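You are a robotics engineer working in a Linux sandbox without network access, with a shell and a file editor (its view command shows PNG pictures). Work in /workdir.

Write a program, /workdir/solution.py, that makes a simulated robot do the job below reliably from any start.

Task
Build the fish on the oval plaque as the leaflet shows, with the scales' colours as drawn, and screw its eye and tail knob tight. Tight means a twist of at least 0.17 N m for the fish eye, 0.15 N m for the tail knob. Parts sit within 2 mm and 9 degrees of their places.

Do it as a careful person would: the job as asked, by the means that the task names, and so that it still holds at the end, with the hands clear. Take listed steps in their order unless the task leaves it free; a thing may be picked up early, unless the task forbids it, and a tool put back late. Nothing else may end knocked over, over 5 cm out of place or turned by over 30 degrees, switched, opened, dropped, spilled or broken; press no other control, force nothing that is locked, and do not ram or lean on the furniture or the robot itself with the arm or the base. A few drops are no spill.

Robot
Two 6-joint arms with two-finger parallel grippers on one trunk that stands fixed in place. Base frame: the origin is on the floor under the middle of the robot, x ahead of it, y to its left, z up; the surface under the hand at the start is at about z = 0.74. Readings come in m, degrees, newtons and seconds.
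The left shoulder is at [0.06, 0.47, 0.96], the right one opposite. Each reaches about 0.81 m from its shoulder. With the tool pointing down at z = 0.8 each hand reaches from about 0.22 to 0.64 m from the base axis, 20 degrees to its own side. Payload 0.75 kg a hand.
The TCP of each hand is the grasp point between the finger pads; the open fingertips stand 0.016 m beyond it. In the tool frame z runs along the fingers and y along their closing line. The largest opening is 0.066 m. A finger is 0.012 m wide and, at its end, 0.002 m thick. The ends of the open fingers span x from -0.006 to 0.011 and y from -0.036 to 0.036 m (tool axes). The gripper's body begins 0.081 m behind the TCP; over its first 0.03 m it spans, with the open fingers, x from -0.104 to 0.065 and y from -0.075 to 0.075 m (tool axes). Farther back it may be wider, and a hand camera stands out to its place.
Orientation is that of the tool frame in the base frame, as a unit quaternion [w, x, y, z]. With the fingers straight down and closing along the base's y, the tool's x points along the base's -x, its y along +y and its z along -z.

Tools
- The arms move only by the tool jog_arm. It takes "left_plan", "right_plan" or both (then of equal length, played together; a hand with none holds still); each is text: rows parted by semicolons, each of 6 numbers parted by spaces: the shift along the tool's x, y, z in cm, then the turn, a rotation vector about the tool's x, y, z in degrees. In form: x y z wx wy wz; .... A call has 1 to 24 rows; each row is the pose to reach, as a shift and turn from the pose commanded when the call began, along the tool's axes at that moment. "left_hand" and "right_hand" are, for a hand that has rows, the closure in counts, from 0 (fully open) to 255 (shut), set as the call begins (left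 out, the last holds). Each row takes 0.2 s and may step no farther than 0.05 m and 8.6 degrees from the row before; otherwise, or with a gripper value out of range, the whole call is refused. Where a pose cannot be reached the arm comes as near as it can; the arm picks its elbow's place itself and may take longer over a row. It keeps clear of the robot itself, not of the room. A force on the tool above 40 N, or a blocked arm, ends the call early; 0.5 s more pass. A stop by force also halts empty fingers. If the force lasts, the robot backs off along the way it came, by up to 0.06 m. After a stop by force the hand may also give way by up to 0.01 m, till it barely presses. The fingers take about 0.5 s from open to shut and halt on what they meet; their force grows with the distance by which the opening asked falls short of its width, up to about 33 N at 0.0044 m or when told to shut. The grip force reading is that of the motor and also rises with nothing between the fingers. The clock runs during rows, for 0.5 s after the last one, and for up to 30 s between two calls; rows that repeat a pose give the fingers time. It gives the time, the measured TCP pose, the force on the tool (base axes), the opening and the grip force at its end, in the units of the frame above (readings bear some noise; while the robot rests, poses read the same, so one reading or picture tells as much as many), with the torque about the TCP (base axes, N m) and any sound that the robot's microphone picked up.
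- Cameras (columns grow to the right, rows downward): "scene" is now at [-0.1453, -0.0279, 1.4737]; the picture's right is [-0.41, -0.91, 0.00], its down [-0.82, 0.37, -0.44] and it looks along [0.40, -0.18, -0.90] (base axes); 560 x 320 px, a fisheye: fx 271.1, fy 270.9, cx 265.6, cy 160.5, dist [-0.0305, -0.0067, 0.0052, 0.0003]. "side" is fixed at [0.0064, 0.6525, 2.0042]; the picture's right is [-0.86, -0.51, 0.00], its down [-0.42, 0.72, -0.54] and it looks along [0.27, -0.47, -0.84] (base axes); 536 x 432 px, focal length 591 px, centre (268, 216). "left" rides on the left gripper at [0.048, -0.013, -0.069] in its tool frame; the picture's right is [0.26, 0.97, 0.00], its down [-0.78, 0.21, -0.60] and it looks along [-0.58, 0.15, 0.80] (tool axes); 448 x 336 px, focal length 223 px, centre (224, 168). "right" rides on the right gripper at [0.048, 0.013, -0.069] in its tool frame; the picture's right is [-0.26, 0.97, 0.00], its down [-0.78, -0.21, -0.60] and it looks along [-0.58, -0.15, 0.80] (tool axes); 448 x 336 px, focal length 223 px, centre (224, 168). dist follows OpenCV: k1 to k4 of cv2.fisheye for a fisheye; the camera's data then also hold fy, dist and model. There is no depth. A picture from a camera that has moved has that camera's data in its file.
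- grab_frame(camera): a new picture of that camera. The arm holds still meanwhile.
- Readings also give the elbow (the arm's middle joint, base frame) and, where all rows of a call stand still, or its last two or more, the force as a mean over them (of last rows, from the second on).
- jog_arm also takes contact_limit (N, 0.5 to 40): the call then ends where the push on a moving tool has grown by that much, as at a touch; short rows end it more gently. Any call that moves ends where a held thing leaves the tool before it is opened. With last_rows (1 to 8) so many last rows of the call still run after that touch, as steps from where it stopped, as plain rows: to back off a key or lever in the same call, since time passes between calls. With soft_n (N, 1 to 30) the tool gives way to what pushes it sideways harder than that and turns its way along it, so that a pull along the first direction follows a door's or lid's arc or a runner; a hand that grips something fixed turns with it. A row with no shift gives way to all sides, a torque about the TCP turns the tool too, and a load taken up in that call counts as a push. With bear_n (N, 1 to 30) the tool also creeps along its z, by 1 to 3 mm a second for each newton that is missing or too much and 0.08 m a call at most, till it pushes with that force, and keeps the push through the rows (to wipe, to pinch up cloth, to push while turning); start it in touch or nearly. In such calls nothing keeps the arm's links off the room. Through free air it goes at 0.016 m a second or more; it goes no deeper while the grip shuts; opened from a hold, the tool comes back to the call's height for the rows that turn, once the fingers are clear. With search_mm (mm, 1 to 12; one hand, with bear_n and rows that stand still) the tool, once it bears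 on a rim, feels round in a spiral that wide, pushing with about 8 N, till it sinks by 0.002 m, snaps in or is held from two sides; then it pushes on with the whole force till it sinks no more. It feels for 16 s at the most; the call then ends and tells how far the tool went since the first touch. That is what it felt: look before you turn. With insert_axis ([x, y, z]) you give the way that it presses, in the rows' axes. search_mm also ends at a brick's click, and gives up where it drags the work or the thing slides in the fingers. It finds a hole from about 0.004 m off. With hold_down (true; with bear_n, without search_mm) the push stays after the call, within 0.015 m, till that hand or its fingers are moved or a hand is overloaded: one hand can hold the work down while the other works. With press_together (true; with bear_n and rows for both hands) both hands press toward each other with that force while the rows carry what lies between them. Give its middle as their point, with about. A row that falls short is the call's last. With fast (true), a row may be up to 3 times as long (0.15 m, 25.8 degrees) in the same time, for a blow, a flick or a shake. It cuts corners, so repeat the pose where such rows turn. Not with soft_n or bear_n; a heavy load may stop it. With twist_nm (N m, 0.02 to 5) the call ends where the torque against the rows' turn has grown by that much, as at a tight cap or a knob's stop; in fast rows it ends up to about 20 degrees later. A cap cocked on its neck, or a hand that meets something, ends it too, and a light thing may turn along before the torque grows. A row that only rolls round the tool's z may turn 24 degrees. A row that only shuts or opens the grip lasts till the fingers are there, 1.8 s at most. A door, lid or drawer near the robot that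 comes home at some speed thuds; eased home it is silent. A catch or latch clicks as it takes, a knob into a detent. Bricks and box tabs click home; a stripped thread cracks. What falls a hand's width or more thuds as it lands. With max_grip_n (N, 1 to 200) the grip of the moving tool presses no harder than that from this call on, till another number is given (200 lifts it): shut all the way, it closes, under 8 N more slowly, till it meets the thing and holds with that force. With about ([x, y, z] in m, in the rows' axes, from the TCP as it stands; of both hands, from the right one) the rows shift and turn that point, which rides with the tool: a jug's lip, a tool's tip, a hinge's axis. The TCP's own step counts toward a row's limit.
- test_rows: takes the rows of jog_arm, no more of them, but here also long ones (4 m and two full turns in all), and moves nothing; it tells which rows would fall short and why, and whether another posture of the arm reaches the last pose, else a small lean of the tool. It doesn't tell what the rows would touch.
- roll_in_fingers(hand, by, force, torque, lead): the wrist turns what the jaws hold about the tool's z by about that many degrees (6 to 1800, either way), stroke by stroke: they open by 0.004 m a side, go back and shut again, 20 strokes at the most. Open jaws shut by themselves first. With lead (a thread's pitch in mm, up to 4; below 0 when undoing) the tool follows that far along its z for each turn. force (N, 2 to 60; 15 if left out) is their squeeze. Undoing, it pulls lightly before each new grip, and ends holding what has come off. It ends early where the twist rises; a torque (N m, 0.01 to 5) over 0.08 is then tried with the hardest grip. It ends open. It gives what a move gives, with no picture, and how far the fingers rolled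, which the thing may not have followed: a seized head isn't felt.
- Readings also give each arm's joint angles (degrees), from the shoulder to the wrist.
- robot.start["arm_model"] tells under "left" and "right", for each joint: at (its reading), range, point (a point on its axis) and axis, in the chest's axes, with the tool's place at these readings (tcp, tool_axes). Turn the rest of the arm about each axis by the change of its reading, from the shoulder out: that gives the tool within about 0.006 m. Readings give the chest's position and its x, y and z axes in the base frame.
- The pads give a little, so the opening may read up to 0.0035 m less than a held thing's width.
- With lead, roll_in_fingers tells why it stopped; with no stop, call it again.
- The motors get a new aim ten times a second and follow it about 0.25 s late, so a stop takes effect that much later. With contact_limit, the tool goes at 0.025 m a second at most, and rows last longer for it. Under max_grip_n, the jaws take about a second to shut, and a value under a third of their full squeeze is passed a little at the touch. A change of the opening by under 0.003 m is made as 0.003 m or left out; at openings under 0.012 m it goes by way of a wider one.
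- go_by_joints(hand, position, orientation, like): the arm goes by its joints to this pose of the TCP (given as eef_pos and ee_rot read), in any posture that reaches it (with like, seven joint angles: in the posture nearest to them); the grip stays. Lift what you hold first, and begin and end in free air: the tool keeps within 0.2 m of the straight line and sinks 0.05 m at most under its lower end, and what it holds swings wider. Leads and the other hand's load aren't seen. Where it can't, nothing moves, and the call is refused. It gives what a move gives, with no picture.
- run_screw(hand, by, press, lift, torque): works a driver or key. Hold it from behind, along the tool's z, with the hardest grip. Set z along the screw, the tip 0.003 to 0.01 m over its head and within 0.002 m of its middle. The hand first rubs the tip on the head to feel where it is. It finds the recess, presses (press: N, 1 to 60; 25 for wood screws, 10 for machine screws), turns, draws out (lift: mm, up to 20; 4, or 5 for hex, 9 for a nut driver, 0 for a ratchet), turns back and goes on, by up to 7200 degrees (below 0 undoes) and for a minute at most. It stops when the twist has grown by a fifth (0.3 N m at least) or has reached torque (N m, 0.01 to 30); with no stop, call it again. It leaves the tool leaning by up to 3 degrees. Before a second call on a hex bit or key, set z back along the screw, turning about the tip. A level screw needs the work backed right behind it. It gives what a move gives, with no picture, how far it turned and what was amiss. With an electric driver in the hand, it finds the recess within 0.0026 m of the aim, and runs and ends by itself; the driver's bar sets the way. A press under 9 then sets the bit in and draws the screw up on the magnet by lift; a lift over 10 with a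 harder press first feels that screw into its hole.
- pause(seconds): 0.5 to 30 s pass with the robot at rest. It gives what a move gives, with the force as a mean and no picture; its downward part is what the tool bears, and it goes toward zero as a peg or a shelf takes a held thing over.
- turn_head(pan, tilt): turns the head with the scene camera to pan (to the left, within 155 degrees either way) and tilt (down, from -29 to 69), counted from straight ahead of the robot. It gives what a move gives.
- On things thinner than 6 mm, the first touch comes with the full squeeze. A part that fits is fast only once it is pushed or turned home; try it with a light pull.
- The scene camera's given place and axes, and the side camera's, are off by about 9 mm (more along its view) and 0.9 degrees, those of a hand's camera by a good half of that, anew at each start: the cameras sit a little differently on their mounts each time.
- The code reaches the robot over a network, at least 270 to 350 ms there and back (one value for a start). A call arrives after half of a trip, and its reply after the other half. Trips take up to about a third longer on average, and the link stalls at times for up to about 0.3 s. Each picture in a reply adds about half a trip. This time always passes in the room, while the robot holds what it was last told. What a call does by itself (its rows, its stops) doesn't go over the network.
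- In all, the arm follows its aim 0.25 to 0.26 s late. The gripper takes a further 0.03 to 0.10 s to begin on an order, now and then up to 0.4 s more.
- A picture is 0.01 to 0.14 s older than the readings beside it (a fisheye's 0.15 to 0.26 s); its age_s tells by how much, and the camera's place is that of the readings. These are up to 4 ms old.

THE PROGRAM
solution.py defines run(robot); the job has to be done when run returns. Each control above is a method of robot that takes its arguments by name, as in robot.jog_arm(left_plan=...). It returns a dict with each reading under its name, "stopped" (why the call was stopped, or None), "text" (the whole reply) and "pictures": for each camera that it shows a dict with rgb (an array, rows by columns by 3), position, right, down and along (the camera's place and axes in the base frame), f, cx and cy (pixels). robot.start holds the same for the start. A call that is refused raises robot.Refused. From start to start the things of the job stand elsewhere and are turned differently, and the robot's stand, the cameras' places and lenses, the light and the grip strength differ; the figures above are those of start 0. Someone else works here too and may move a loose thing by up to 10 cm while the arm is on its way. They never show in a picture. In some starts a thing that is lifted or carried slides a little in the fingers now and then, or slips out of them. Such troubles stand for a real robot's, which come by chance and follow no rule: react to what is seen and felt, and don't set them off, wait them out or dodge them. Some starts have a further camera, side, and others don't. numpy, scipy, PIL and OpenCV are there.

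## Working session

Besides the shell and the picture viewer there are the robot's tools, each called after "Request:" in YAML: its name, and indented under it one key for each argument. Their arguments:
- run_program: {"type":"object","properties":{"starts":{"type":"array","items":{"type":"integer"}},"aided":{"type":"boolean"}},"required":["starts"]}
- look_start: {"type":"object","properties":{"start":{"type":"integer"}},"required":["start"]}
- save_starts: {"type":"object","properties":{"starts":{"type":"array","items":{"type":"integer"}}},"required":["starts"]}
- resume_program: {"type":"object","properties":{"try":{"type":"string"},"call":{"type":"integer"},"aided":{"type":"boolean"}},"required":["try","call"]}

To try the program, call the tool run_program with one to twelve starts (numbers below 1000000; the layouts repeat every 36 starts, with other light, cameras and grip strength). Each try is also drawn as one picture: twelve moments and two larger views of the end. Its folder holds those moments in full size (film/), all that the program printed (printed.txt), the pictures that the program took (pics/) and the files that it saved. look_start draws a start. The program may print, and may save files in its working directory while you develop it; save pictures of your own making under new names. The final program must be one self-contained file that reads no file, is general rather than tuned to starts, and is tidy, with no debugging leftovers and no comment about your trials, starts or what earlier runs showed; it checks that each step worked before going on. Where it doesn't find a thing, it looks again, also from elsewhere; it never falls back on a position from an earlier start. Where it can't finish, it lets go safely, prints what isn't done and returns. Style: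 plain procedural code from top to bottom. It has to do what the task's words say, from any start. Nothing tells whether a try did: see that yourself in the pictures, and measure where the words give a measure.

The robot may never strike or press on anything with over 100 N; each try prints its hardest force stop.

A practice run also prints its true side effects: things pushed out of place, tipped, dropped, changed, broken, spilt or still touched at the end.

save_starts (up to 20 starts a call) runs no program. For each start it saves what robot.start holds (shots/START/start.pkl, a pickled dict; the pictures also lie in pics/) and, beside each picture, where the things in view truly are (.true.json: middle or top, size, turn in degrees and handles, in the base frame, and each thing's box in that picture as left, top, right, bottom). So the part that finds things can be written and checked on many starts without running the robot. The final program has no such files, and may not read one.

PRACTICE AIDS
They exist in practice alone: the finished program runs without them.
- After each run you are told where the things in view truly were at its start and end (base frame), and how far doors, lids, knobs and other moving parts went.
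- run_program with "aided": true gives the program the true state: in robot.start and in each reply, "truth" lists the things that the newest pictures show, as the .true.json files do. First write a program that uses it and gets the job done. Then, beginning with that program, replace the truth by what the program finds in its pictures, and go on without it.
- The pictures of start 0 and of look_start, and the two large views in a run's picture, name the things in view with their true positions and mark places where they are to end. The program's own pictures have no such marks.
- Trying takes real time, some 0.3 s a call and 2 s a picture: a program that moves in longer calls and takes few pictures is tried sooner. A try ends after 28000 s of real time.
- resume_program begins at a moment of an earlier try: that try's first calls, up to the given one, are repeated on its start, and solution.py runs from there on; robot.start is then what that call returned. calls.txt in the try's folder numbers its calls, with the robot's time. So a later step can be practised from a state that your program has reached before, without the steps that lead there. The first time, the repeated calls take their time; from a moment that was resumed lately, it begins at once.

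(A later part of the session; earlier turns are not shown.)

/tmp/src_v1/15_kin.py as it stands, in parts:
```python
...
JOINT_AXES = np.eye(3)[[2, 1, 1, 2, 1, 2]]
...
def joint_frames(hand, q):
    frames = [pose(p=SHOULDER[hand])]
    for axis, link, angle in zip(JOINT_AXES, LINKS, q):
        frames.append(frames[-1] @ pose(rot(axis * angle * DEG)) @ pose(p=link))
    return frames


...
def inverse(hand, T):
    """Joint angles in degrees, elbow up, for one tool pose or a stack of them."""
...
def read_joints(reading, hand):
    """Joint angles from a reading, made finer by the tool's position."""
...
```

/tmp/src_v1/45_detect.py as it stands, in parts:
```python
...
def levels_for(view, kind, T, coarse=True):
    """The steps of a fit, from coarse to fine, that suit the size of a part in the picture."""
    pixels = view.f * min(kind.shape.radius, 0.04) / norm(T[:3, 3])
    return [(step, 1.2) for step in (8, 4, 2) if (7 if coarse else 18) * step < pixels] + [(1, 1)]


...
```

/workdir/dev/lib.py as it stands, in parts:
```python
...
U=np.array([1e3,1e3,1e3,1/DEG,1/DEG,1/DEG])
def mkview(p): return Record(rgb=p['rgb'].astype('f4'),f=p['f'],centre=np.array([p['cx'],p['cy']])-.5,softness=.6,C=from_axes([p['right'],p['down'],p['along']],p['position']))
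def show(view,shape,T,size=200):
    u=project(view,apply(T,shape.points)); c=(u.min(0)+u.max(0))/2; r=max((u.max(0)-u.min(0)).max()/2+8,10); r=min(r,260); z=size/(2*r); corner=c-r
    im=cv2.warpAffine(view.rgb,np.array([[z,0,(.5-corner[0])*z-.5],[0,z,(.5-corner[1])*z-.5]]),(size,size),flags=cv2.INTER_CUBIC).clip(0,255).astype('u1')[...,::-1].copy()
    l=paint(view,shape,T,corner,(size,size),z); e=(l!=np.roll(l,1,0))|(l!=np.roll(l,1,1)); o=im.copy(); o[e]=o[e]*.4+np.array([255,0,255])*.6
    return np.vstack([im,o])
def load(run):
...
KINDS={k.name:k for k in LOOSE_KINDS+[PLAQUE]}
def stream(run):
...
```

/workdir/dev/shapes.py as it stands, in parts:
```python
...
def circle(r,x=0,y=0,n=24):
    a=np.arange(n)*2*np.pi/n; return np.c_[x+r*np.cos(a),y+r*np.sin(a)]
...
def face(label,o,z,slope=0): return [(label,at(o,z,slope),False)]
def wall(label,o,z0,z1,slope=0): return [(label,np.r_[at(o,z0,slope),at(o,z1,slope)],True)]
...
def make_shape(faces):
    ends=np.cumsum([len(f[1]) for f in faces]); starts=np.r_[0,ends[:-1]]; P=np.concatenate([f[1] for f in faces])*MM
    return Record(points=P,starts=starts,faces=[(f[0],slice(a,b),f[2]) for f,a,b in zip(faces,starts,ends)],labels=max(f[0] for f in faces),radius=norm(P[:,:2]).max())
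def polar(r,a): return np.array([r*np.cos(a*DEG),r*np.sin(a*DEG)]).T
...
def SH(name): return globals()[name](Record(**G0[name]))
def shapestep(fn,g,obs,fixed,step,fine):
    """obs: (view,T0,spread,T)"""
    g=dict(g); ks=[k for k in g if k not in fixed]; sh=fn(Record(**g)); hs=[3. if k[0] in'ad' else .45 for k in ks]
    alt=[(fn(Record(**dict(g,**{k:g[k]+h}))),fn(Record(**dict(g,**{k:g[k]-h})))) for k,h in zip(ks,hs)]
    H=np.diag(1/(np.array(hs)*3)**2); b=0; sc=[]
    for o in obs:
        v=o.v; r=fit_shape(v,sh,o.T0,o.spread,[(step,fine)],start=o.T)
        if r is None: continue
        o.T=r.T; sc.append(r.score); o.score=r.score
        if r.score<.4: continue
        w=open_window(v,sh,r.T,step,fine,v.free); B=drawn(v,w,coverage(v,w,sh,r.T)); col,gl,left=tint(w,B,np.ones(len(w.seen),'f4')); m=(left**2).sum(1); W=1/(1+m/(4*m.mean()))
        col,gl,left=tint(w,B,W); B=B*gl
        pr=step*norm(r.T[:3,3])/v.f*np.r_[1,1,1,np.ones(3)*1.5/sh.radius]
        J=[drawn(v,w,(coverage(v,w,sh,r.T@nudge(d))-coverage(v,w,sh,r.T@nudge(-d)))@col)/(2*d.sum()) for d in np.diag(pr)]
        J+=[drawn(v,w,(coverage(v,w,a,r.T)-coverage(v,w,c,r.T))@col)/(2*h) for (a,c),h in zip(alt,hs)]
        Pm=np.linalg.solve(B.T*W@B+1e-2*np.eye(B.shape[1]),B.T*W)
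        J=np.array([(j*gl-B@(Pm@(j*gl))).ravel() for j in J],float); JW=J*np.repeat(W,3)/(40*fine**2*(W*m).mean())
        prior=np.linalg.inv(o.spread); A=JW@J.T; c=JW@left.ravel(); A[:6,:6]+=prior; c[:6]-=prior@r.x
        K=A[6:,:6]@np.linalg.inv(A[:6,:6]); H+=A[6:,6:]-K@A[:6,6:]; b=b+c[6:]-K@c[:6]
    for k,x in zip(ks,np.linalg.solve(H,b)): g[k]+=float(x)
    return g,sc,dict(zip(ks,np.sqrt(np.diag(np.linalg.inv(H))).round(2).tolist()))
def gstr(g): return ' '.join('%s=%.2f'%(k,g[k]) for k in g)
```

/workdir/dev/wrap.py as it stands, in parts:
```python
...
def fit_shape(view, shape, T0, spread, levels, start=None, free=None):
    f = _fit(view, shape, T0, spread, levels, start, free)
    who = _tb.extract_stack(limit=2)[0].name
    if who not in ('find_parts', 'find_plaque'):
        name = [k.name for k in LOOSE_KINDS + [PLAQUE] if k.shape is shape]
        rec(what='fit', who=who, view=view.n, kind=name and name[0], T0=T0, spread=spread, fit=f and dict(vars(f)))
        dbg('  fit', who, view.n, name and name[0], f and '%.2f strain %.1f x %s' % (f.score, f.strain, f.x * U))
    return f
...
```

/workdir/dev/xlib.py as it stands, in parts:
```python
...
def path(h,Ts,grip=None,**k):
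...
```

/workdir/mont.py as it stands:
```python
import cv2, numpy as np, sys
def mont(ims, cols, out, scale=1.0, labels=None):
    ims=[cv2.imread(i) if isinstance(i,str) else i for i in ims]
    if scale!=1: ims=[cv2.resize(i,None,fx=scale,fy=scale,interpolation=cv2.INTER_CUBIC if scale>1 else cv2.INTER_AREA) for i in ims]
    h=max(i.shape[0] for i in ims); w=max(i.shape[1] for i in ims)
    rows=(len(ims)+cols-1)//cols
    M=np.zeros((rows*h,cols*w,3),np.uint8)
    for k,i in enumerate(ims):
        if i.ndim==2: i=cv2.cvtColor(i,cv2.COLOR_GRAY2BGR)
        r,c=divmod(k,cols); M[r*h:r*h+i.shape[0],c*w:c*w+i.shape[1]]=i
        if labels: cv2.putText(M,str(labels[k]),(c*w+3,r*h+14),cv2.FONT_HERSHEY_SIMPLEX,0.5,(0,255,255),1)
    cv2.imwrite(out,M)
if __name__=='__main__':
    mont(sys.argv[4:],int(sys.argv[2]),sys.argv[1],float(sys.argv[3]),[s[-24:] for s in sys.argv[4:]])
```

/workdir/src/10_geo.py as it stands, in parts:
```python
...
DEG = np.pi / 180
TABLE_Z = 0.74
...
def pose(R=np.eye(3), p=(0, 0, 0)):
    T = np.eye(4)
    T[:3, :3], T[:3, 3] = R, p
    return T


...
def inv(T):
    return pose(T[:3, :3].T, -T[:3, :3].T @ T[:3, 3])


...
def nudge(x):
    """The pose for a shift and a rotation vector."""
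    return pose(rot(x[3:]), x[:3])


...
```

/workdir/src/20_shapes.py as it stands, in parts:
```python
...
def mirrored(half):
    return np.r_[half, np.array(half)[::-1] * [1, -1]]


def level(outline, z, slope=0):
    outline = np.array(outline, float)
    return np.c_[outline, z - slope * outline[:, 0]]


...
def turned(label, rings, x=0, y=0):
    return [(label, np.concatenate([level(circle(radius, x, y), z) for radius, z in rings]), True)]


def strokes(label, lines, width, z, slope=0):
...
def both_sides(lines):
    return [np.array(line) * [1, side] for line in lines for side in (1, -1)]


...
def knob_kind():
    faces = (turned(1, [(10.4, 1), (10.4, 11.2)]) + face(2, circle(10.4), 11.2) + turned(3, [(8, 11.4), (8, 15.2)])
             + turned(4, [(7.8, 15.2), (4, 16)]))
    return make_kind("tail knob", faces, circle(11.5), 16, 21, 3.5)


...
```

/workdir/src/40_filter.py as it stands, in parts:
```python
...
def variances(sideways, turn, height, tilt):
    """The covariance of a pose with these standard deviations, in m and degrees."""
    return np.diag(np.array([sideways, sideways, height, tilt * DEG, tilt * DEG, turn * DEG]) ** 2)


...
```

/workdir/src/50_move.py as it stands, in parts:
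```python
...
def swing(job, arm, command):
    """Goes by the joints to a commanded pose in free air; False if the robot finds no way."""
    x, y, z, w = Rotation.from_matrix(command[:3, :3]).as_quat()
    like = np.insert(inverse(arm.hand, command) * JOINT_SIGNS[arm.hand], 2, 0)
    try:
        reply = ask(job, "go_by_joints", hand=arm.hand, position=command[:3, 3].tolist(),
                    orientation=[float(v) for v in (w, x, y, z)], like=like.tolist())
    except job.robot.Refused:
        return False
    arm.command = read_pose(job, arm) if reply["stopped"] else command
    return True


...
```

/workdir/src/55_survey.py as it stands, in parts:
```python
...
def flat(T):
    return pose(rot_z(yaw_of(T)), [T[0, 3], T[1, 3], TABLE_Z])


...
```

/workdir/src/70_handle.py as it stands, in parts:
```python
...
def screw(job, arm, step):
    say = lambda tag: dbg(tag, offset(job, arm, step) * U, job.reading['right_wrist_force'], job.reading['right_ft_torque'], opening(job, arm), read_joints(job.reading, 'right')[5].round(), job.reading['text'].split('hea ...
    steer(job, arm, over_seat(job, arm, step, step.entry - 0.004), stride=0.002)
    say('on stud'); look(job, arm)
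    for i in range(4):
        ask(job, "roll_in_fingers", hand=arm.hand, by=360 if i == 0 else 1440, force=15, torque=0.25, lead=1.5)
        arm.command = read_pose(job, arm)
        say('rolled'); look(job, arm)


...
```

Request:
run_program:
  starts: [5,9,11,21]
  aided: true

```text
start 5: the program ran to its end; ended at 231 s after 141 calls; force stops 0; side effects: none; picture: runs/013_start5/film.png
truly, at the start (base frame, m): oval plaque middle [0.418, -0.151, 0.764], turned -92.0 degrees; fish tail middle [0.434, -0.461, 0.748], turned -87.0 degrees; fish fin middle [0.584, -0.498, 0.749], turned 173.0 degrees; fish fin middle [0.431, -0.598, 0.749], turned 165.0 degrees; teal fish scale middle [0.32, 0.185, 0.75], turned 152.0 degrees; red fish scale middle [0.592, 0.073, 0.75], turned 179.0 degrees; red fish scale middle [0.232, 0.148, 0.751], turned -143.0 degrees; white fish scale middle [0.221, 0.299, 0.75], turned 108.0 degrees; teal fish scale middle [0.447, 0.16, 0.75], turned -168.0 degrees; white fish scale middle [0.337, 0.414, 0.75], turned 140.0 degrees; teal fish scale middle [0.617, 0.163, 0.75], turned 35.0 degrees; red fish scale middle [0.349, 0.114, 0.75], turned -92.0 degrees; red fish scale middle [0.328, 0.339, 0.75], turned 88.0 degrees; teal fish scale middle [0.446, 0.088, 0.75], turned 163.0 degrees; red fish scale middle [0.528, 0.146, 0.75], turned -17.0 degrees; white fish scale middle [0.415, 0.286, 0.75], turned 17.0 degrees
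truly, at the end (base frame, m): oval plaque middle [0.418, -0.151, 0.764], turned -92.0 degrees; fish tail middle [0.434, -0.461, 0.748], turned -87.0 degrees; fish fin middle [0.584, -0.498, 0.749], turned 173.0 degrees; fish fin middle [0.431, -0.598, 0.749], turned 165.0 degrees; teal fish scale middle [0.32, 0.185, 0.75], turned 152.0 degrees; red fish scale middle [0.592, 0.073, 0.75], turned 179.0 degrees; red fish scale middle [0.232, 0.148, 0.751], turned -143.0 degrees; white fish scale middle [0.221, 0.299, 0.75], turned 108.0 degrees; teal fish scale middle [0.447, 0.16, 0.75], turned -168.0 degrees; white fish scale middle [0.337, 0.414, 0.75], turned 140.0 degrees; teal fish scale middle [0.617, 0.163, 0.75], turned 35.0 degrees; red fish scale middle [0.349, 0.114, 0.75], turned -92.0 degrees; red fish scale middle [0.328, 0.339, 0.75], turned 88.0 degrees; teal fish scale middle [0.446, 0.088, 0.75], turned 163.0 degrees; red fish scale middle [0.528, 0.146, 0.75], turned -17.0 degrees; white fish scale middle [0.415, 0.286, 0.75], turned 17.0 degrees
jog [ 0.39  0.13 -0.37  1.1 ] [0.72 0.57 0.96 0.04]
swing [ 0.19  0.24 -0.44  1.12] [0.63 0.92 0.87 0.04]
real 267 s, cpu 18 s

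start 9: the program ran to its end; ended at 256 s after 158 calls; force stops 0; side effects: none; picture: runs/013_start9/film.png
truly, at the start (base frame, m): oval plaque middle [0.345, -0.306, 0.764], turned -92.0 degrees; fish tail middle [0.549, -0.597, 0.748], turned 129.0 degrees; fish fin middle [0.606, -0.772, 0.749], turned -97.0 degrees; fish fin middle [0.257, -0.733, 0.749], turned -47.0 degrees; teal fish scale middle [0.325, 0.036, 0.75], turned -174.0 degrees; red fish scale middle [0.38, 0.118, 0.751], turned -91.0 degrees; red fish scale middle [0.414, 0.209, 0.75], turned 89.0 degrees; white fish scale middle [0.555, -0.252, 0.75], turned 142.0 degrees; teal fish scale middle [0.392, -0.064, 0.75], turned -74.0 degrees; white fish scale middle [0.24, 0.079, 0.75], turned -97.0 degrees; teal fish scale middle [0.554, -0.05, 0.75], turned 22.0 degrees; red fish scale middle [0.542, 0.067, 0.75], turned -109.0 degrees; red fish scale middle [0.275, 0.186, 0.75], turned 42.0 degrees; teal fish scale middle [0.401, 0.041, 0.75], turned 112.0 degrees; red fish scale middle [0.312, -0.029, 0.751], turned -76.0 degrees; white fish scale middle [0.612, 0.145, 0.75], turned 109.0 degrees
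truly, at the end (base frame, m): oval plaque middle [0.345, -0.306, 0.764], turned -92.0 degrees; fish tail middle [0.549, -0.597, 0.748], turned 129.0 degrees; fish fin middle [0.606, -0.772, 0.749], turned -97.0 degrees; fish fin middle [0.257, -0.733, 0.749], turned -47.0 degrees; teal fish scale middle [0.325, 0.036, 0.75], turned -174.0 degrees; red fish scale middle [0.38, 0.118, 0.751], turned -91.0 degrees; red fish scale middle [0.414, 0.209, 0.75], turned 89.0 degrees; white fish scale middle [0.555, -0.252, 0.75], turned 142.0 degrees; teal fish scale middle [0.392, -0.064, 0.75], turned -74.0 degrees; white fish scale middle [0.24, 0.079, 0.75], turned -97.0 degrees; teal fish scale middle [0.554, -0.05, 0.75], turned 22.0 degrees; red fish scale middle [0.542, 0.067, 0.75], turned -109.0 degrees; red fish scale middle [0.275, 0.186, 0.75], turned 42.0 degrees; teal fish scale middle [0.401, 0.041, 0.75], turned 112.0 degrees; red fish scale middle [0.312, -0.029, 0.751], turned -76.0 degrees; white fish scale middle [0.612, 0.145, 0.75], turned 109.0 degrees
jog [0.63 0.39 0.6  1.13] [1.02 0.89 0.94 0.12]
swing [1.18 0.58 0.94 1.14] [0.91 0.54 0.91 0.05]
real 296 s, cpu 20 s

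start 11: the program ran to its end; ended at 235 s after 142 calls; force stops 0; side effects: none; picture: runs/013_start11/film.png
truly, at the start (base frame, m): oval plaque middle [0.38, -0.209, 0.764], turned -96.0 degrees; fish tail middle [0.631, -0.652, 0.748], turned 78.0 degrees; fish fin middle [0.492, -0.657, 0.749], turned -138.0 degrees; fish fin middle [0.385, -0.667, 0.749], turned 97.0 degrees; teal fish scale middle [0.51, 0.101, 0.75], turned 40.0 degrees; red fish scale middle [0.618, 0.3, 0.75], turned 157.0 degrees; red fish scale middle [0.695, 0.133, 0.75], turned 97.0 degrees; white fish scale middle [0.391, 0.025, 0.751], turned -116.0 degrees; teal fish scale middle [0.617, 0.06, 0.75], turned 62.0 degrees; white fish scale middle [0.572, -0.241, 0.75], turned -42.0 degrees; teal fish scale middle [0.31, 0.214, 0.75], turned -46.0 degrees; red fish scale middle [0.282, 0.103, 0.75], turned -58.0 degrees; red fish scale middle [0.432, 0.285, 0.75], turned -74.0 degrees; teal fish scale middle [0.419, 0.094, 0.75], turned 102.0 degrees; red fish scale middle [0.514, 0.196, 0.75], turned 133.0 degrees; white fish scale middle [0.426, 0.177, 0.75], turned 84.0 degrees
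truly, at the end (base frame, m): oval plaque middle [0.38, -0.209, 0.764], turned -96.0 degrees; fish tail middle [0.631, -0.652, 0.748], turned 78.0 degrees; fish fin middle [0.492, -0.657, 0.749], turned -138.0 degrees; fish fin middle [0.385, -0.667, 0.749], turned 97.0 degrees; teal fish scale middle [0.51, 0.101, 0.75], turned 40.0 degrees; red fish scale middle [0.618, 0.3, 0.75], turned 157.0 degrees; red fish scale middle [0.695, 0.133, 0.75], turned 97.0 degrees; white fish scale middle [0.391, 0.025, 0.751], turned -116.0 degrees; teal fish scale middle [0.617, 0.06, 0.75], turned 62.0 degrees; white fish scale middle [0.572, -0.241, 0.75], turned -42.0 degrees; teal fish scale middle [0.31, 0.214, 0.75], turned -46.0 degrees; red fish scale middle [0.282, 0.103, 0.75], turned -58.0 degrees; red fish scale middle [0.432, 0.285, 0.75], turned -74.0 degrees; teal fish scale middle [0.419, 0.094, 0.75], turned 102.0 degrees; red fish scale middle [0.514, 0.196, 0.75], turned 133.0 degrees; white fish scale middle [0.426, 0.177, 0.75], turned 84.0 degrees
jog [0.54 0.46 0.39 1.09] [0.98 0.68 0.65 0.06]
swing [0.48 0.46 0.46 1.09] [0.5  0.91 0.71 0.05]
real 264 s, cpu 18 s

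start 21: the program ran to its end; ended at 237 s after 142 calls; force stops 0; side effects: none; picture: runs/013_start21/film.png
truly, at the start (base frame, m): oval plaque middle [0.375, -0.298, 0.764], turned -90.0 degrees; fish tail middle [0.617, -0.621, 0.748], turned -91.0 degrees; fish fin middle [0.557, -0.826, 0.749], turned -71.0 degrees; fish fin middle [0.306, -0.735, 0.749], turned -17.0 degrees; teal fish scale middle [0.266, 0.034, 0.751], turned -50.0 degrees; red fish scale middle [0.536, -0.052, 0.75], turned 117.0 degrees; red fish scale middle [0.264, 0.153, 0.75], turned -4.0 degrees; white fish scale middle [0.389, -0.065, 0.75], turned 89.0 degrees; teal fish scale middle [0.556, 0.083, 0.75], turned 14.0 degrees; white fish scale middle [0.603, -0.022, 0.75], turned 1.0 degrees; teal fish scale middle [0.5, 0.18, 0.75], turned 81.0 degrees; red fish scale middle [0.233, -0.041, 0.75], turned -35.0 degrees; red fish scale middle [0.395, 0.061, 0.75], turned -48.0 degrees; teal fish scale middle [0.46, -0.018, 0.75], turned 156.0 degrees; red fish scale middle [0.209, -0.152, 0.751], turned -107.0 degrees; white fish scale middle [0.349, 0.127, 0.75], turned -4.0 degrees
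truly, at the end (base frame, m): oval plaque middle [0.375, -0.298, 0.764], turned -90.0 degrees; fish tail middle [0.617, -0.621, 0.748], turned -91.0 degrees; fish fin middle [0.557, -0.826, 0.749], turned -71.0 degrees; fish fin middle [0.306, -0.735, 0.749], turned -17.0 degrees; teal fish scale middle [0.266, 0.034, 0.751], turned -50.0 degrees; red fish scale middle [0.536, -0.052, 0.75], turned 117.0 degrees; red fish scale middle [0.264, 0.153, 0.75], turned -4.0 degrees; white fish scale middle [0.389, -0.065, 0.75], turned 89.0 degrees; teal fish scale middle [0.556, 0.083, 0.75], turned 14.0 degrees; white fish scale middle [0.603, -0.022, 0.75], turned 1.0 degrees; teal fish scale middle [0.5, 0.18, 0.75], turned 81.0 degrees; red fish scale middle [0.233, -0.041, 0.75], turned -35.0 degrees; red fish scale middle [0.395, 0.061, 0.75], turned -48.0 degrees; teal fish scale middle [0.46, -0.018, 0.75], turned 156.0 degrees; red fish scale middle [0.209, -0.152, 0.751], turned -107.0 degrees; white fish scale middle [0.349, 0.127, 0.75], turned -4.0 degrees
jog [0.54 0.39 0.36 1.11] [0.69 0.96 0.78 0.1 ]
swing [0.95 0.46 0.77 1.1 ] [0.72 0.76 0.87 0.06]
real 262 s, cpu 17 s
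```

```bash
cd /workdir && cat dev/j1.py; python3 dev/j1.py 013_start11 117 142
```

```text
exec(open('/workdir/dev/lib.py').read())
L,V=stream(sys.argv[1]); a,b=int(sys.argv[2]),int(sys.argv[3]); last=None
for e in L:
    if e['what']!='call' or 'time' not in e['r']: continue
    r=e['r']
    if e['name']=='jog_arm' and a<=e['n']<=b:
        h='left' if 'left_plan' in e['k'] else 'right'
        rows=np.array([[float(x) for x in s.split()] for s in e['k'][h+'_plan'].split(';')])/np.repeat([100,1/DEG],3)
        c0=e['before'][h]; c1=c0@nudge(rows[-1]); q0=read_joints(last,h); q1=read_joints(r,h)
        print(e['n'],h[0],len(rows),'%.1fs'%(r['time']-last['time']),'dcmd',inverse(h,c1)-inverse(h,c0),'dq',q1-q0,'trail',inverse(h,c1)-q1,'F',r[h+'_wrist_force'])
    last=r
117 r 13 3.5s dcmd [ -13.64  -19.35   36.43   -0.14  -16.87 -108.86] dq [ -13.33  -19.79   35.77   -0.21  -16.49 -108.3 ] trail [-0.24 -1.8  -0.15 -0.03 -0.12 -0.36] F [6.6, 7.3, -2.9]
118 r 12 3.3s dcmd [-12.42  -5.    13.27  -0.12  -7.14 -78.21] dq [-12.53  -6.6   13.07  -0.11  -6.82 -78.7 ] trail [-0.14 -0.2   0.06 -0.04 -0.43  0.13] F [1.2, -0.4, 3.0]
119 r 1 1.0s dcmd [-0.06  0.06  0.1   0.23 -0.17  0.24] dq [ 0.05  0.12  0.15 -0.08 -0.47  0.4 ] trail [-0.24 -0.26  0.    0.27 -0.14 -0.02] F [0.6, 1.1, 2.4]
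120 r 1 1.2s dcmd [-0.13  0.24 -1.1   0.18  0.47 -0.26] dq [-0.08  0.28 -0.26  0.07  0.13 -0.2 ] trail [-0.29 -0.3  -0.84  0.38  0.2  -0.08] F [-5.8, -2.2, 2.1]
121 r 1 1.0s dcmd [ 0.49 -0.45  1.17  0.11 -0.75  0.4 ] dq [ 0.16 -0.    0.39  0.02 -0.4   0.6 ] trail [ 0.04 -0.75 -0.06  0.47 -0.15 -0.29] F [3.0, 2.4, 0.8]
122 r 1 1.1s dcmd [-0.27  1.02 -1.45  0.09  0.39 -0.51] dq [-0.    0.44 -0.66  0.2   0.15 -0.5 ] trail [-0.22 -0.17 -0.85  0.35  0.09 -0.3 ] F [-6.0, -4.3, 0.9]
123 r 1 1.1s dcmd [-0.26 -1.91  2.01 -0.48 -1.05 -0.14] dq [-0.14 -0.51  1.23 -0.02 -0.88 -0.3 ] trail [-0.34 -1.57 -0.07 -0.11 -0.07 -0.14] F [7.2, 5.6, -3.2]
124 r 1 1.1s dcmd [ 0.33  1.8  -1.08 -0.12  0.11  0.61] dq [-0.02  0.49 -0.59 -0.17  0.21  0.6 ] trail [ 0.01 -0.26 -0.56 -0.06 -0.18 -0.13] F [-5.8, -4.7, 1.1]
125 r 2 1.2s dcmd [ 0.34 -2.65  1.07  0.17  1.16 -0.06] dq [ 0.4  -1.32  0.58 -0.2   0.8   0.2 ] trail [-0.05 -1.59 -0.07  0.31  0.18 -0.38] F [6.7, 4.9, -4.4]
126 r 1 1.1s dcmd [-0.37  1.74 -0.77  0.27 -0.56 -0.46] dq [ 0.01  0.3  -0.09  0.01 -0.13 -0.3 ] trail [-0.43 -0.15 -0.75  0.58 -0.25 -0.54] F [-5.6, -3.5, 2.8]
127 r 1 1.1s dcmd [-0.35  0.46 -0.43  0.25 -0.16 -0.19] dq [-0.84  0.56 -0.48  0.89 -0.07 -1.  ] trail [ 0.05 -0.26 -0.7  -0.06 -0.33  0.27] F [-5.8, -2.8, 2.1]
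128 r 1 1.0s dcmd [ 0.59  0.43 -0.55 -0.71 -0.06  0.88] dq [ 0.59  0.52 -0.69 -0.9  -0.17  1.4 ] trail [ 0.04 -0.35 -0.55  0.13 -0.23 -0.25] F [-5.2, -4.2, 1.4]
129 r 1 1.1s dcmd [ 0.11  0.04  0.96  0.31 -0.17 -0.37] dq [ 0.05  0.04  0.4   0.12 -0.22 -0.5 ] trail [ 0.1  -0.35  0.01  0.32 -0.18 -0.12] F [0.9, 0.9, 2.3]
130 r 1 1.1s dcmd [-0.13 -0.64  0.55  0.16 -0.38  0.06] dq [-0.05 -0.    0.62  0.08 -0.45  0.  ] trail [ 0.03 -0.99 -0.06  0.4  -0.11 -0.05] F [4.9, 2.5, -0.2]
```

```bash
cd /workdir && cat > dev/j3.py <<'E'
exec(open('/workdir/dev/lib.py').read())
import matplotlib; matplotlib.use('Agg')
E
python3 -c "import matplotlib" ; cat > dev/j3.py <<'E'
exec(open('/workdir/dev/lib.py').read())
def jac(h,q):
    F=joint_frames(h,q); p=F[-1][:3,3]; A=[f[:3,:3]@a for f,a in zip(F,JOINT_AXES)]
    return np.array([np.r_[np.cross(a,p-f[:3,3]),a] for f,a in zip(F,A)]).T
L,V=stream(sys.argv[1]); a,b=int(sys.argv[2]),int(sys.argv[3]); last=None
for e in L:
    if e['what']!='call' or 'time' not in e['r']: continue
    r=e['r']; h='right'
    if e['name'] in('go_by_joints','jog_arm') and a<=e['n']<=b:
        c0=e['before'][h]
        if e['name']=='jog_arm':
            rows=np.array([[float(x) for x in s.split()] for s in e['k'][h+'_plan'].split(';')])/np.repeat([100,1/DEG],3); c1=c0@nudge(rows[-1])
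        else:
            w,x,y,z=e['k']['orientation']; c1=pose(Rotation.from_quat([x,y,z,w]).as_matrix(),e['k']['position'])
        q0=read_joints(last,h); q1=read_joints(r,h); tau=jac(h,q1).T@np.r_[r[h+'_wrist_force'],r[h+'_ft_torque']]
        print(e['n'],e['name'][:2],'dq',q1-q0,'trail',inverse(h,c1)-q1,'tau',tau)
    last=r
E
python3 dev/j3.py 013_start11 125 142; python3 dev/j3.py 013_start21 131 142
```

```text
125 jo dq [ 0.4  -1.32  0.58 -0.2   0.8   0.2 ] trail [-0.05 -1.59 -0.07  0.31  0.18 -0.38] tau [-0.16  0.49 -2.37  0.02 -1.88  0.05]
126 jo dq [ 0.01  0.3  -0.09  0.01 -0.13 -0.3 ] trail [-0.43 -0.15 -0.75  0.58 -0.25 -0.54] tau [ 0.31 -0.06  2.08  0.02  1.53 -0.03]
127 jo dq [-0.84  0.56 -0.48  0.89 -0.07 -1.  ] trail [ 0.05 -0.26 -0.7  -0.06 -0.33  0.27] tau [ 0.58  0.2   2.15  0.11  1.48 -0.04]
128 jo dq [ 0.59  0.52 -0.69 -0.9  -0.17  1.4 ] trail [ 0.04 -0.35 -0.55  0.13 -0.23 -0.25] tau [-0.08  0.36  2.29  0.02  1.38  0.03]
129 jo dq [ 0.05  0.04  0.4   0.12 -0.22 -0.5 ] trail [ 0.1  -0.35  0.01  0.32 -0.18 -0.12] tau [ 0.1  -0.9  -0.81 -0.03 -0.04 -0.04]
130 jo dq [-0.05 -0.    0.62  0.08 -0.45  0.  ] trail [ 0.03 -0.99 -0.06  0.4  -0.11 -0.05] tau [-0.33 -0.46 -1.85 -0.26 -0.88 -0.09]
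131 go dq [-0.05 -0.85 -0.94  0.18  1.42 -0.3 ] trail [-0.28 -1.55 -0.76  0.31  0.24 -0.02] tau [ 0.15  1.6   0.16 -0.09 -0.58 -0.09]
132 go dq [-0.22 -0.09  0.71 -0.11 -0.39  0.3 ] trail [-0.22 -1.65  0.15  0.02 -0.33 -0.1 ] tau [-0.13  0.38 -2.27  0.1  -1.46  0.07]
133 go dq [ 0.19  0.27  0.09 -0.06 -0.29  0.1 ] trail [ 0.08 -0.16 -0.35  0.11 -0.25 -0.22] tau [-0.12 -0.67  0.47 -0.    0.71  0.02]
134 go dq [ 0.02  0.08  0.27 -0.03 -0.62  0.  ] trail [ 0.08 -0.12 -0.18  0.24  0.09 -0.34] tau [-0.29 -1.31 -1.22 -0.06 -0.17  0.  ]
135 go dq [ 0.04  0.62 -0.61  0.02  0.29  0.  ] trail [ 0.04 -0.29 -0.75  0.33  0.21 -0.45] tau [-0.2   0.53  2.56 -0.1   1.3  -0.01]
136 go dq [ 0.05  0.13  0.15  0.12 -0.34 -0.3 ] trail [-0.21 -0.35 -0.12  0.29 -0.06 -0.32] tau [-0.17 -0.79  0.39 -0.19  0.41 -0.07]
137 go dq [-0.1  -1.38  0.18  0.    0.94 -0.1 ] trail [-0.25 -1.48 -0.22  0.17  0.44  0.33] tau [ 0.17  0.94 -1.75  0.05 -1.64 -0.01]
138 go dq [-0.02  0.76 -0.89 -0.01  0.42  0.7 ] trail [-0.07 -0.15 -0.88  0.08  0.34 -0.05] tau [0.15 0.38 2.39 0.18 1.26 0.06]
139 go dq [ 0.13  0.03  0.67 -0.03 -0.59 -0.2 ] trail [ 0.28 -0.97 -0.06  0.04 -0.2   0.01] tau [ 0.05 -0.48 -1.99 -0.06 -0.95 -0.05]
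140 go dq [-0.08  0.47 -0.74  0.01  0.01 -0.5 ] trail [-0.24 -0.3  -0.69  0.04 -0.09  0.04] tau [ 0.09  0.72  2.4  -0.08  1.2  -0.05]
141 go dq [-0.24 -0.22  0.78  0.02 -0.51 -0.1 ] trail [-0.21 -1.68 -0.    0.01 -0.16  0.27] tau [ 0.02  0.06 -2.57  0.   -1.56 -0.01]
142 go dq [ 0.18  0.73 -1.   -0.11  0.39  0.7 ] trail [ 0.15 -0.28 -0.66  0.07  0.   -0.01] tau [0.06 0.18 2.14 0.06 1.16 0.02]
131 go dq [-0.14 -1.05 -0.99 -0.42  1.62 -0.3 ] trail [-0.34 -1.54 -0.69  0.17  0.14 -0.43] tau [0.17 2.03 1.45 0.16 0.   0.08]
132 go dq [-0.54 -0.12  0.8   0.42 -0.63 -0.9 ] trail [-0.09 -1.51  0.06  0.12 -0.18  0.14] tau [ 0.02  0.5  -2.15 -0.01 -1.36 -0.03]
133 go dq [ 0.32  0.54  0.11  0.01 -0.27  0.5 ] trail [ 0.2  -0.36 -0.37 -0.05 -0.07  0.41] tau [-0.27  0.11  1.57 -0.14  0.78 -0.01]
134 go dq [ 0.28  0.03 -0.01 -0.31 -0.12  0.6 ] trail [ 0.02 -0.8   0.06  0.15 -0.31  0.03] tau [-0.38 -0.62 -1.71 -0.07 -0.7  -0.  ]
135 go dq [-0.    0.26 -0.37 -0.   -0.37  0.  ] trail [-0.16 -0.17 -0.68  0.4  -0.17 -0.4 ] tau [ 0.11  0.33  2.23 -0.02  1.24 -0.  ]
136 go dq [-0.14  0.31  0.31  0.38 -0.5  -0.6 ] trail [-0.21 -0.13 -0.21  0.25  0.22 -0.15] tau [-0.14 -0.94 -1.03 -0.06 -0.16  0.01]
137 go dq [-0.15 -1.41 -0.06  0.02  1.67  0.1 ] trail [-0.12 -1.49 -0.72 -0.28  0.18  0.22] tau [ 0.06  1.47  0.36  0.04 -0.49  0.02]
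138 go dq [ 0.27  0.82 -0.83 -0.41 -0.03  0.6 ] trail [ 0.09 -0.23 -0.75 -0.02  0.02 -0.08] tau [-0.29  0.53  2.54 -0.1   1.53  0.07]
139 go dq [ 0.16 -0.36  0.7   0.38 -0.52  0.  ] trail [ 0.18 -1.5   0.06  0.03 -0.22 -0.15] tau [-0.25  0.42 -2.48 -0.12 -1.54 -0.04]
140 go dq [-0.17  0.72 -0.63 -0.29 -0.22 -0.6 ] trail [-0.26 -0.14 -0.75  0.04 -0.01 -0.06] tau [0.16 0.5  2.47 0.11 1.42 0.06]
141 go dq [-0.3   0.08  0.57  0.1  -0.21 -0.1 ] trail [-0.26 -0.21  0.06  0.21 -0.25  0.01] tau [-0.12 -1.22 -1.5   0.09 -0.31  0.06]
142 go dq [ 0.42  0.52 -0.59  0.01 -0.3   0.6 ] trail [ 0.01 -0.16 -0.83  0.26  0.02 -0.06] tau [ 0.02  0.1   1.77 -0.04  1.05 -0.  ]Traceback (most recent call last):
  File "<string>", line 1, in <module>
    import matplotlib
ModuleNotFoundError: No module named 'matplotlib'
```

```bash
cd /workdir && cat > dev/j4.py <<'E'
exec(open('/workdir/dev/lib.py').read())
D=[]
for run in ['013_start5','013_start9','013_start11','013_start21']:
  L,V=stream(run); last=None
  for e in L:
    if e['what']!='call' or 'time' not in e['r']: continue
    r=e['r']; h='right'
    if last and (e['k'].get('hand')==h or h+'_plan' in e['k']):
        c0=e['before'][h]; cp=c0
        if e['name']=='jog_arm':
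            rows=np.array([[float(x) for x in s.split()] for s in e['k'][h+'_plan'].split(';')])/np.repeat([100,1/DEG],3); c1=c0@nudge(rows[-1]); cp=c0@nudge(rows[-2]) if len(rows)>1 else c0
        else:
            w,x,y,z=e['k']['orientation']; c1=pose(Rotation.from_quat([x,y,z,w]).as_matrix(),e['k']['position'])
        D.append((inverse(h,c1),read_joints(r,h),read_joints(last,h),inverse(h,cp),c1,e['name'][0],run,e['n']))
    last=r
C,Q,Q0,CP=[np.array([d[i] for d in D]) for i in range(4)]
for j in range(6):
    m=(np.abs(Q-Q0)[:,j]>.3)&(np.sign(Q-Q0)[:,j]==np.sign(C-CP)[:,j]); s=np.sign(Q-Q0)[m,j]; t=(C-Q)[m,j]
    for k in(1,-1): print('j',j+1,k,'n',(s==k).sum(),'mean %.2f sd %.2f'%(t[s==k].mean(),t[s==k].std()),end=' | '); t[s==k]-=t[s==k].mean()
    fs=np.arange(.1,15,.0005); P=np.abs(np.exp(2j*np.pi*fs[:,None]*C[m,j])@t)/len(t)/t.std(); print('period %.4f amp %.2f'%(1/fs[P.argmax()],P.max()))
for d in D:
    if d[5]=='g' and np.abs(d[0]-d[3])[:5].max()<.01 and d[6][-1]=='5': print(d[7],d[1]-d[2],d[0]-d[1])
E
python3 dev/j4.py
```

```text
j 1 1 n 63 mean 0.11 sd 0.11 | j 1 -1 n 55 mean -0.09 sd 0.11 | period 0.0973 amp 0.37
j 2 1 n 107 mean -0.23 sd 0.14 | j 2 -1 n 84 mean -1.53 sd 0.34 | period 0.1660 amp 0.22
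j 3 1 n 86 mean 0.02 sd 0.15 | j 3 -1 n 110 mean -0.83 sd 0.19 | period 0.0924 amp 0.25
j 4 1 n 54 mean 0.16 sd 0.18 | j 4 -1 n 48 mean -0.11 sd 0.23 | period 0.4692 amp 0.39
j 5 1 n 85 mean 0.22 sd 0.20 | j 5 -1 n 119 mean -0.15 sd 0.22 | period 0.1653 amp 0.25
j 6 1 n 146 mean 0.21 sd 0.28 | j 6 -1 n 104 mean -0.11 sd 0.25 | period 0.1297 amp 0.23
47 [-0.   0.1  0.1 -0.  -0.3 -0.8] [ 0.08 -0.2  -0.07 -0.25  0.09  0.  ]
49 [ 0.03  0.02  0.08 -0.09  0.11 89.4 ] [ 0.05 -0.22 -0.15 -0.16 -0.02  0.6 ]
51 [-0.03  0.06 -0.01 -0.11  0.07 89.9 ] [ 0.08 -0.28 -0.14 -0.05 -0.09  0.7 ]
53 [ 0.    0.01  0.02  0.1  -0.19 90.3 ] [ 0.08 -0.29 -0.16 -0.15  0.1   0.4 ]
59 [ 0.01  0.15  0.12 -0.1  -0.4  -0.8 ] [ 0.08 -0.44 -0.13  0.2   0.08 -0.5 ]
61 [ 0.02  0.1   0.06  0.11  0.18 89.3 ] [ 0.06 -0.54 -0.19  0.1  -0.11  0.2 ]
63 [-0.01  0.02  0.07  0.1  -0.15 89.6 ] [ 0.07 -0.56 -0.26  0.    0.04  0.6 ]
65 [ 0.03  0.06  0.03 -0.02  0.14 90.4 ] [ 0.04 -0.62 -0.29  0.02 -0.1   0.2 ]
71 [-0.    0.15  0.06 -0.   -0.21 -0.8 ] [-0.08 -0.25 -0.09  0.09 -0.04 -0.5 ]
73 [ 0.    0.04  0.06  0.1  -0.04 89.2 ] [-0.08 -0.28 -0.15 -0.01 -0.    0.3 ]
75 [-0.01  0.15  0.01  0.1  -0.01 89.8 ] [-0.07 -0.43 -0.16 -0.1   0.01  0.5 ]
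77 [-0.02  0.02  0.04 -0.11  0.01 90.  ] [-0.04 -0.46 -0.2   0.   -0.01  0.5 ]
83 [ 0.04  0.32  0.01  0.02 -0.   -1.2 ] [ 0.14 -0.1  -0.27 -0.15  0.24  0.  ]
85 [ 0.05  0.15 -0.04 -0.12  0.2  89.4 ] [ 0.08 -0.25 -0.23 -0.03  0.04  0.6 ]
87 [ 0.07 -0.03  0.   -0.21  0.21 90.5 ] [ 0.01 -0.23 -0.23  0.18 -0.17  0.1 ]
89 [-0.06  0.   -0.    0.17 -0.1  89.8 ] [ 0.07 -0.23 -0.22  0.01 -0.07  0.3 ]
95 [-0.02  0.15  0.08 -0.11 -0.19 -0.6 ] [-0.01 -0.24 -0.13  0.11 -0.05 -0.4 ]
97 [ 0.05  0.09  0.03  0.02  0.02 89.6 ] [-0.06 -0.33 -0.15  0.09 -0.06 -0.  ]
99 [-0.04  0.04  0.04  0.18  0.01 89.6 ] [-0.02 -0.37 -0.19 -0.09 -0.07  0.4 ]
101 [-0.02  0.02  0.08 -0.01 -0.22 89.9 ] [ 0.01 -0.39 -0.27 -0.08  0.14  0.5 ]
108 [-0.02  0.36  0.04 -0.01  0.27 -0.7 ] [ 0.07 -0.36 -0.46  0.13 -0.1  -0.5 ]
112 [ -0.18   0.72   0.27   0.51  -0.06 178.9 ] [ 0.24 -1.08 -0.73 -0.38 -0.03  0.6 ]
```

```bash
cd /workdir && cat > dev/sh2.py <<'E'
exec(open('/workdir/dev/lib.py').read())
s=open('/workdir/dev/shapes.py').read(); exec(s[s.index('def shapestep'):])
def knob(g):
    return make_shape(turned(1,[(g.r-.5,g.z0-.5),(g.r,g.z0),(g.r,g.z1)])+face(2,circle(g.r),g.z1)+turned(3,[(g.r2,g.z2),(g.r3,g.z3)])+turned(4,[(g.r3,g.z3),(g.r3/2,g.z4)]))
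def eye(g):
    return make_shape(turned(1,[(g.r-.5,g.z0-.5),(g.r,g.z0),(g.r,g.z1)])+face(2,circle(g.r),g.z1)+turned(3,[(g.r2,g.z2),(g.r3,g.z3),(g.r4,g.z4)])+face(4,circle(g.rp),g.zp))
def scale(g):
    rim,enamel=[mirrored(np.r_[[[g.xe-w,g.ye-.6*w]],polar(1,np.linspace(g.a0,180,7))*[g.rx-w,g.ry-w]+[g.cx,0]]) for w in(0,g.w)]; s=g.sl/20
    ribs=[polar(np.array([g.r1,g.r2]),180+g.da*k)+[g.cx,0] for k in range(-3,4)]
    stem=np.r_[level(circle(g.rk),g.z0,s),level(circle(g.rk),g.zk)]
    return make_shape(wall(1,rim,g.z0-g.t,g.z0,s)+face(2,rim,g.z0,s)+face(3,enamel,g.z0,s)+strokes(4,ribs,.4,g.z0,s)+[(5,stem,True)]+face(6,circle(g.rk),g.zk)+face(7,circle(g.rc),g.h))
def fin(g):
    o=mirrored([(g.x0,g.y0),(g.x1,g.y1),(g.x2,g.y2),(g.x3,g.y3),(g.x4,0)]); l=both_sides([[(g.p,0),(g.u0,0)],[(g.p,g.q1),(g.u1,g.v1)],[(g.p,g.q2),(g.u2,g.v2)]])
    return make_shape(wall(1,o,g.zb,g.z0)+face(2,o,g.z0)+strokes(3,l,.3,g.z0)+turned(4,[(g.rk,g.z0),(g.rk,g.zk)])+face(5,circle(g.rk),g.zk)+face(6,circle(g.rc),g.h))
G={'tail knob':dict(r=10.4,z0=1,z1=11.2,r2=8.5,z2=12.5,r3=7.8,z3=15.2,z4=16.3),'eye':dict(r=11.2,z0=1,z1=12.7,r2=10.5,z2=14.6,r3=9.5,z3=16.8,r4=5,z4=19,rp=5.25,zp=19),
 'scale':dict(xe=26.5,ye=7.7,a0=89,rx=18.5,ry=19,cx=2.85,w=1.5,sl=2.8,r1=10,r2=17,da=22.5,rk=6.2,z0=10.2,zk=20.1,t=1.1,rc=4.8,h=21),
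 'fin':dict(x0=-23.7,y0=15.7,x1=-4,y1=17.7,x2=16,y2=14.7,x3=36,y3=7.7,x4=51.2,p=11,u0=47.5,q1=4,u1=36.6,v1=4.8,q2=8,u2=25.6,v2=9.6,zb=.5,z0=3.9,rk=7.55,zk=17.5,rc=7.25,h=18)}
FN={'tail knob':knob,'eye':eye,'scale':scale,'fin':fin}
if os.path.exists('/workdir/dev/g2.pkl'): G.update(pickle.load(open('/workdir/dev/g2.pkl','rb')))
RUNS=['013_start5','013_start9','013_start11','013_start21']
OBS=[]
for run in RUNS:
    L,V=stream(run)
    for e in L:
        if e['what']=='roll':
            v=V[e['view']]; k=KINDS[e['kind']]; T0=inv(v.C)@flat(v.C@e['T']); sp=variances(.004,5,.003,.5)
            f=fit_shape(v,k.shape,T0,sp,levels_for(v,k,T0),e['T'])
            if f: OBS.append(Record(v=v,T0=T0,spread=sp,T=f.T,kind=k.name,run=run,score=f.score))
def tri(name):
    out=[]
    for run in RUNS:
        o=[o for o in OBS if o.run==run and o.kind==name]
        if len(o)<4: out.append('-'); continue
        A=np.concatenate([np.c_[np.eye(3),-(x.v.C[:3,:3]@x.T[:3,3])] for x in o]); b=np.concatenate([x.v.C[:3,3] for x in o]); s=np.linalg.lstsq(A,b,rcond=None)[0]
        out.append('s%.3f z%.1f (%.1f) rms%.2f sc%.2f'%(s[3],(s[2]-TABLE_Z)*1e3,np.mean([(x.v.C@x.T)[2,3]-TABLE_Z for x in o])*1e3,(A@s-b).std()*1e3,min(x.score for x in o)))
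    print(name,' | '.join(out))
def refine(name,fixed,n=4):
    o=[o for o in OBS if o.kind==name]
    for i in range(n): G[name],sc,sd=shapestep(FN[name],G[name],o,fixed,1,1)
    print(name,'%.3f'%np.mean(sc),gstr(G[name])); print(sd); tri(name); pickle.dump(G,open('/workdir/dev/g2.pkl','wb'))
E
cat > /tmp/a.py <<'E'
exec(open('/workdir/dev/sh2.py').read())
for k in KINDS: tri(k)
refine('tail knob',['r','z0']); refine('eye',['r','z0','r4']); refine('scale',['h','ry']); refine('fin',['h','x0','x4','x1','x2','x3'])
E
time python3 /tmp/a.py
```

```text
scale s1.009 z-1.4 (-0.4) rms0.46 sc0.75 | s1.006 z1.8 (2.4) rms0.68 sc0.70 | s1.012 z0.7 (1.9) rms0.36 sc0.73 | s0.987 z3.8 (2.3) rms0.68 sc0.66
fin s1.026 z-3.3 (-0.2) rms1.04 sc0.78 | s1.019 z-1.7 (0.5) rms1.00 sc0.72 | s1.014 z-2.1 (-0.5) rms0.41 sc0.82 | s0.998 z-0.4 (-0.7) rms0.60 sc0.49
tail s1.027 z-2.8 (0.4) rms0.28 sc0.75 | s1.012 z-0.8 (0.6) rms0.76 sc0.74 | s1.008 z-1.7 (-0.9) rms0.25 sc0.79 | s0.981 z3.1 (0.8) rms0.35 sc0.79
head s1.034 z-7.8 (-3.1) rms0.15 sc0.74 | s1.023 z-6.0 (-3.0) rms0.83 sc0.76 | s1.007 z-4.4 (-3.4) rms0.15 sc0.80 | s0.993 z-2.8 (-3.8) rms0.34 sc0.73
tail knob s1.004 z-1.0 (-0.6) rms1.26 sc0.29 | s0.987 z1.3 (0.1) rms0.93 sc0.09 | s0.993 z0.4 (-0.3) rms2.42 sc0.39 | s1.012 z-0.3 (0.9) rms0.70 sc0.50
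eye s0.996 z0.9 (0.5) rms0.63 sc0.06 | s1.001 z0.3 (0.4) rms0.56 sc0.02 | s1.016 z-1.7 (-0.1) rms1.06 sc0.15 | s1.031 z-1.9 (1.3) rms0.65 sc0.72
plaque - | - | - | -
tail knob 0.541 r=10.40 z0=1.00 z1=10.90 r2=8.53 z2=11.22 r3=7.73 z3=14.47 z4=16.30
{'z1': 0.19, 'r2': 0.06, 'z2': 0.23, 'r3': 0.05, 'z3': 0.19, 'z4': 1.35}
tail knob s1.011 z-0.8 (0.3) rms1.86 sc0.31 | s0.974 z2.2 (-0.4) rms1.59 sc0.15 | s1.005 z0.4 (0.8) rms1.66 sc0.49 | s1.012 z0.3 (1.5) rms0.57 sc0.55
eye 0.405 r=11.20 z0=1.00 z1=13.70 r2=10.15 z2=14.64 r3=10.01 z3=16.47 r4=5.00 z4=19.00 rp=5.10 zp=19.83
{'z1': 0.29, 'r2': 0.09, 'z2': 0.32, 'r3': 0.14, 'z3': 0.32, 'z4': 1.35, 'rp': 0.02, 'zp': 0.25}
eye s0.994 z1.8 (1.3) rms0.83 sc0.08 | s1.002 z0.0 (0.2) rms0.89 sc0.04 | s1.053 z-3.3 (1.7) rms0.70 sc0.15 | s1.047 z-3.0 (1.7) rms0.40 sc0.75
scale 0.779 xe=26.61 ye=7.62 a0=91.17 rx=19.16 ry=19.00 cx=3.50 w=1.47 sl=2.66 r1=10.93 r2=16.69 da=22.15 rk=6.14 z0=10.49 zk=20.46 t=1.89 rc=4.76 h=21.00
{'xe': 0.05, 'ye': 0.03, 'a0': 0.26, 'rx': 0.05, 'cx': 0.05, 'w': 0.03, 'sl': 0.06, 'r1': 0.15, 'r2': 0.14, 'da': 0.18, 'rk': 0.03, 'z0': 0.07, 'zk': 0.08, 't': 0.15, 'rc': 0.03}
scale s1.007 z-1.5 (-0.8) rms0.40 sc0.76 | s1.006 z1.6 (2.2) rms0.70 sc0.73 | s1.011 z0.6 (1.7) rms0.31 sc0.74 | s0.990 z3.6 (2.5) rms0.61 sc0.67
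fin 0.828 x0=-23.70 y0=15.68 x1=-4.00 y1=17.61 x2=16.00 y2=14.61 x3=36.00 y3=7.52 x4=51.20 p=11.06 u0=47.30 q1=3.98 u1=36.57 v1=4.76 q2=7.95 u2=25.48 v2=9.49 zb=-0.13 z0=4.44 rk=7.82 zk=17.58 rc=7.27 h=18.00
{'y0': 0.03, 'y1': 0.02, 'y2': 0.02, 'y3': 0.03, 'p': 0.07, 'u0': 0.13, 'q1': 0.03, 'u1': 0.09, 'v1': 0.03, 'q2': 0.04, 'u2': 0.11, 'v2': 0.04, 'zb': 0.19, 'z0': 0.06, 'rk': 0.03, 'zk': 0.07, 'rc': 0.04}
fin s1.037 z-4.0 (0.4) rms0.32 sc0.80 | s1.018 z-1.9 (0.2) rms0.96 sc0.73 | s1.015 z-2.4 (-0.6) rms0.42 sc0.82 | s0.992 z-0.3 (-1.3) rms0.41 sc0.66
real	0m34.546s
user	0m34.274s
sys	0m0.204s
```

```bash
cd /workdir && rm dev/g2.pkl; cat > /tmp/a.py <<'E'
exec(open('/workdir/dev/sh2.py').read())
o=[o for k in ('tail knob','eye') for o in OBS if o.kind==k]
mont([show(x.v,KINDS[x.kind].shape,x.T,170)[170:] for x in o],8,'/workdir/v/a.png',1,['%.2f'%x.score for x in o])
E
python3 /tmp/a.py
```

```text
(no output)
```

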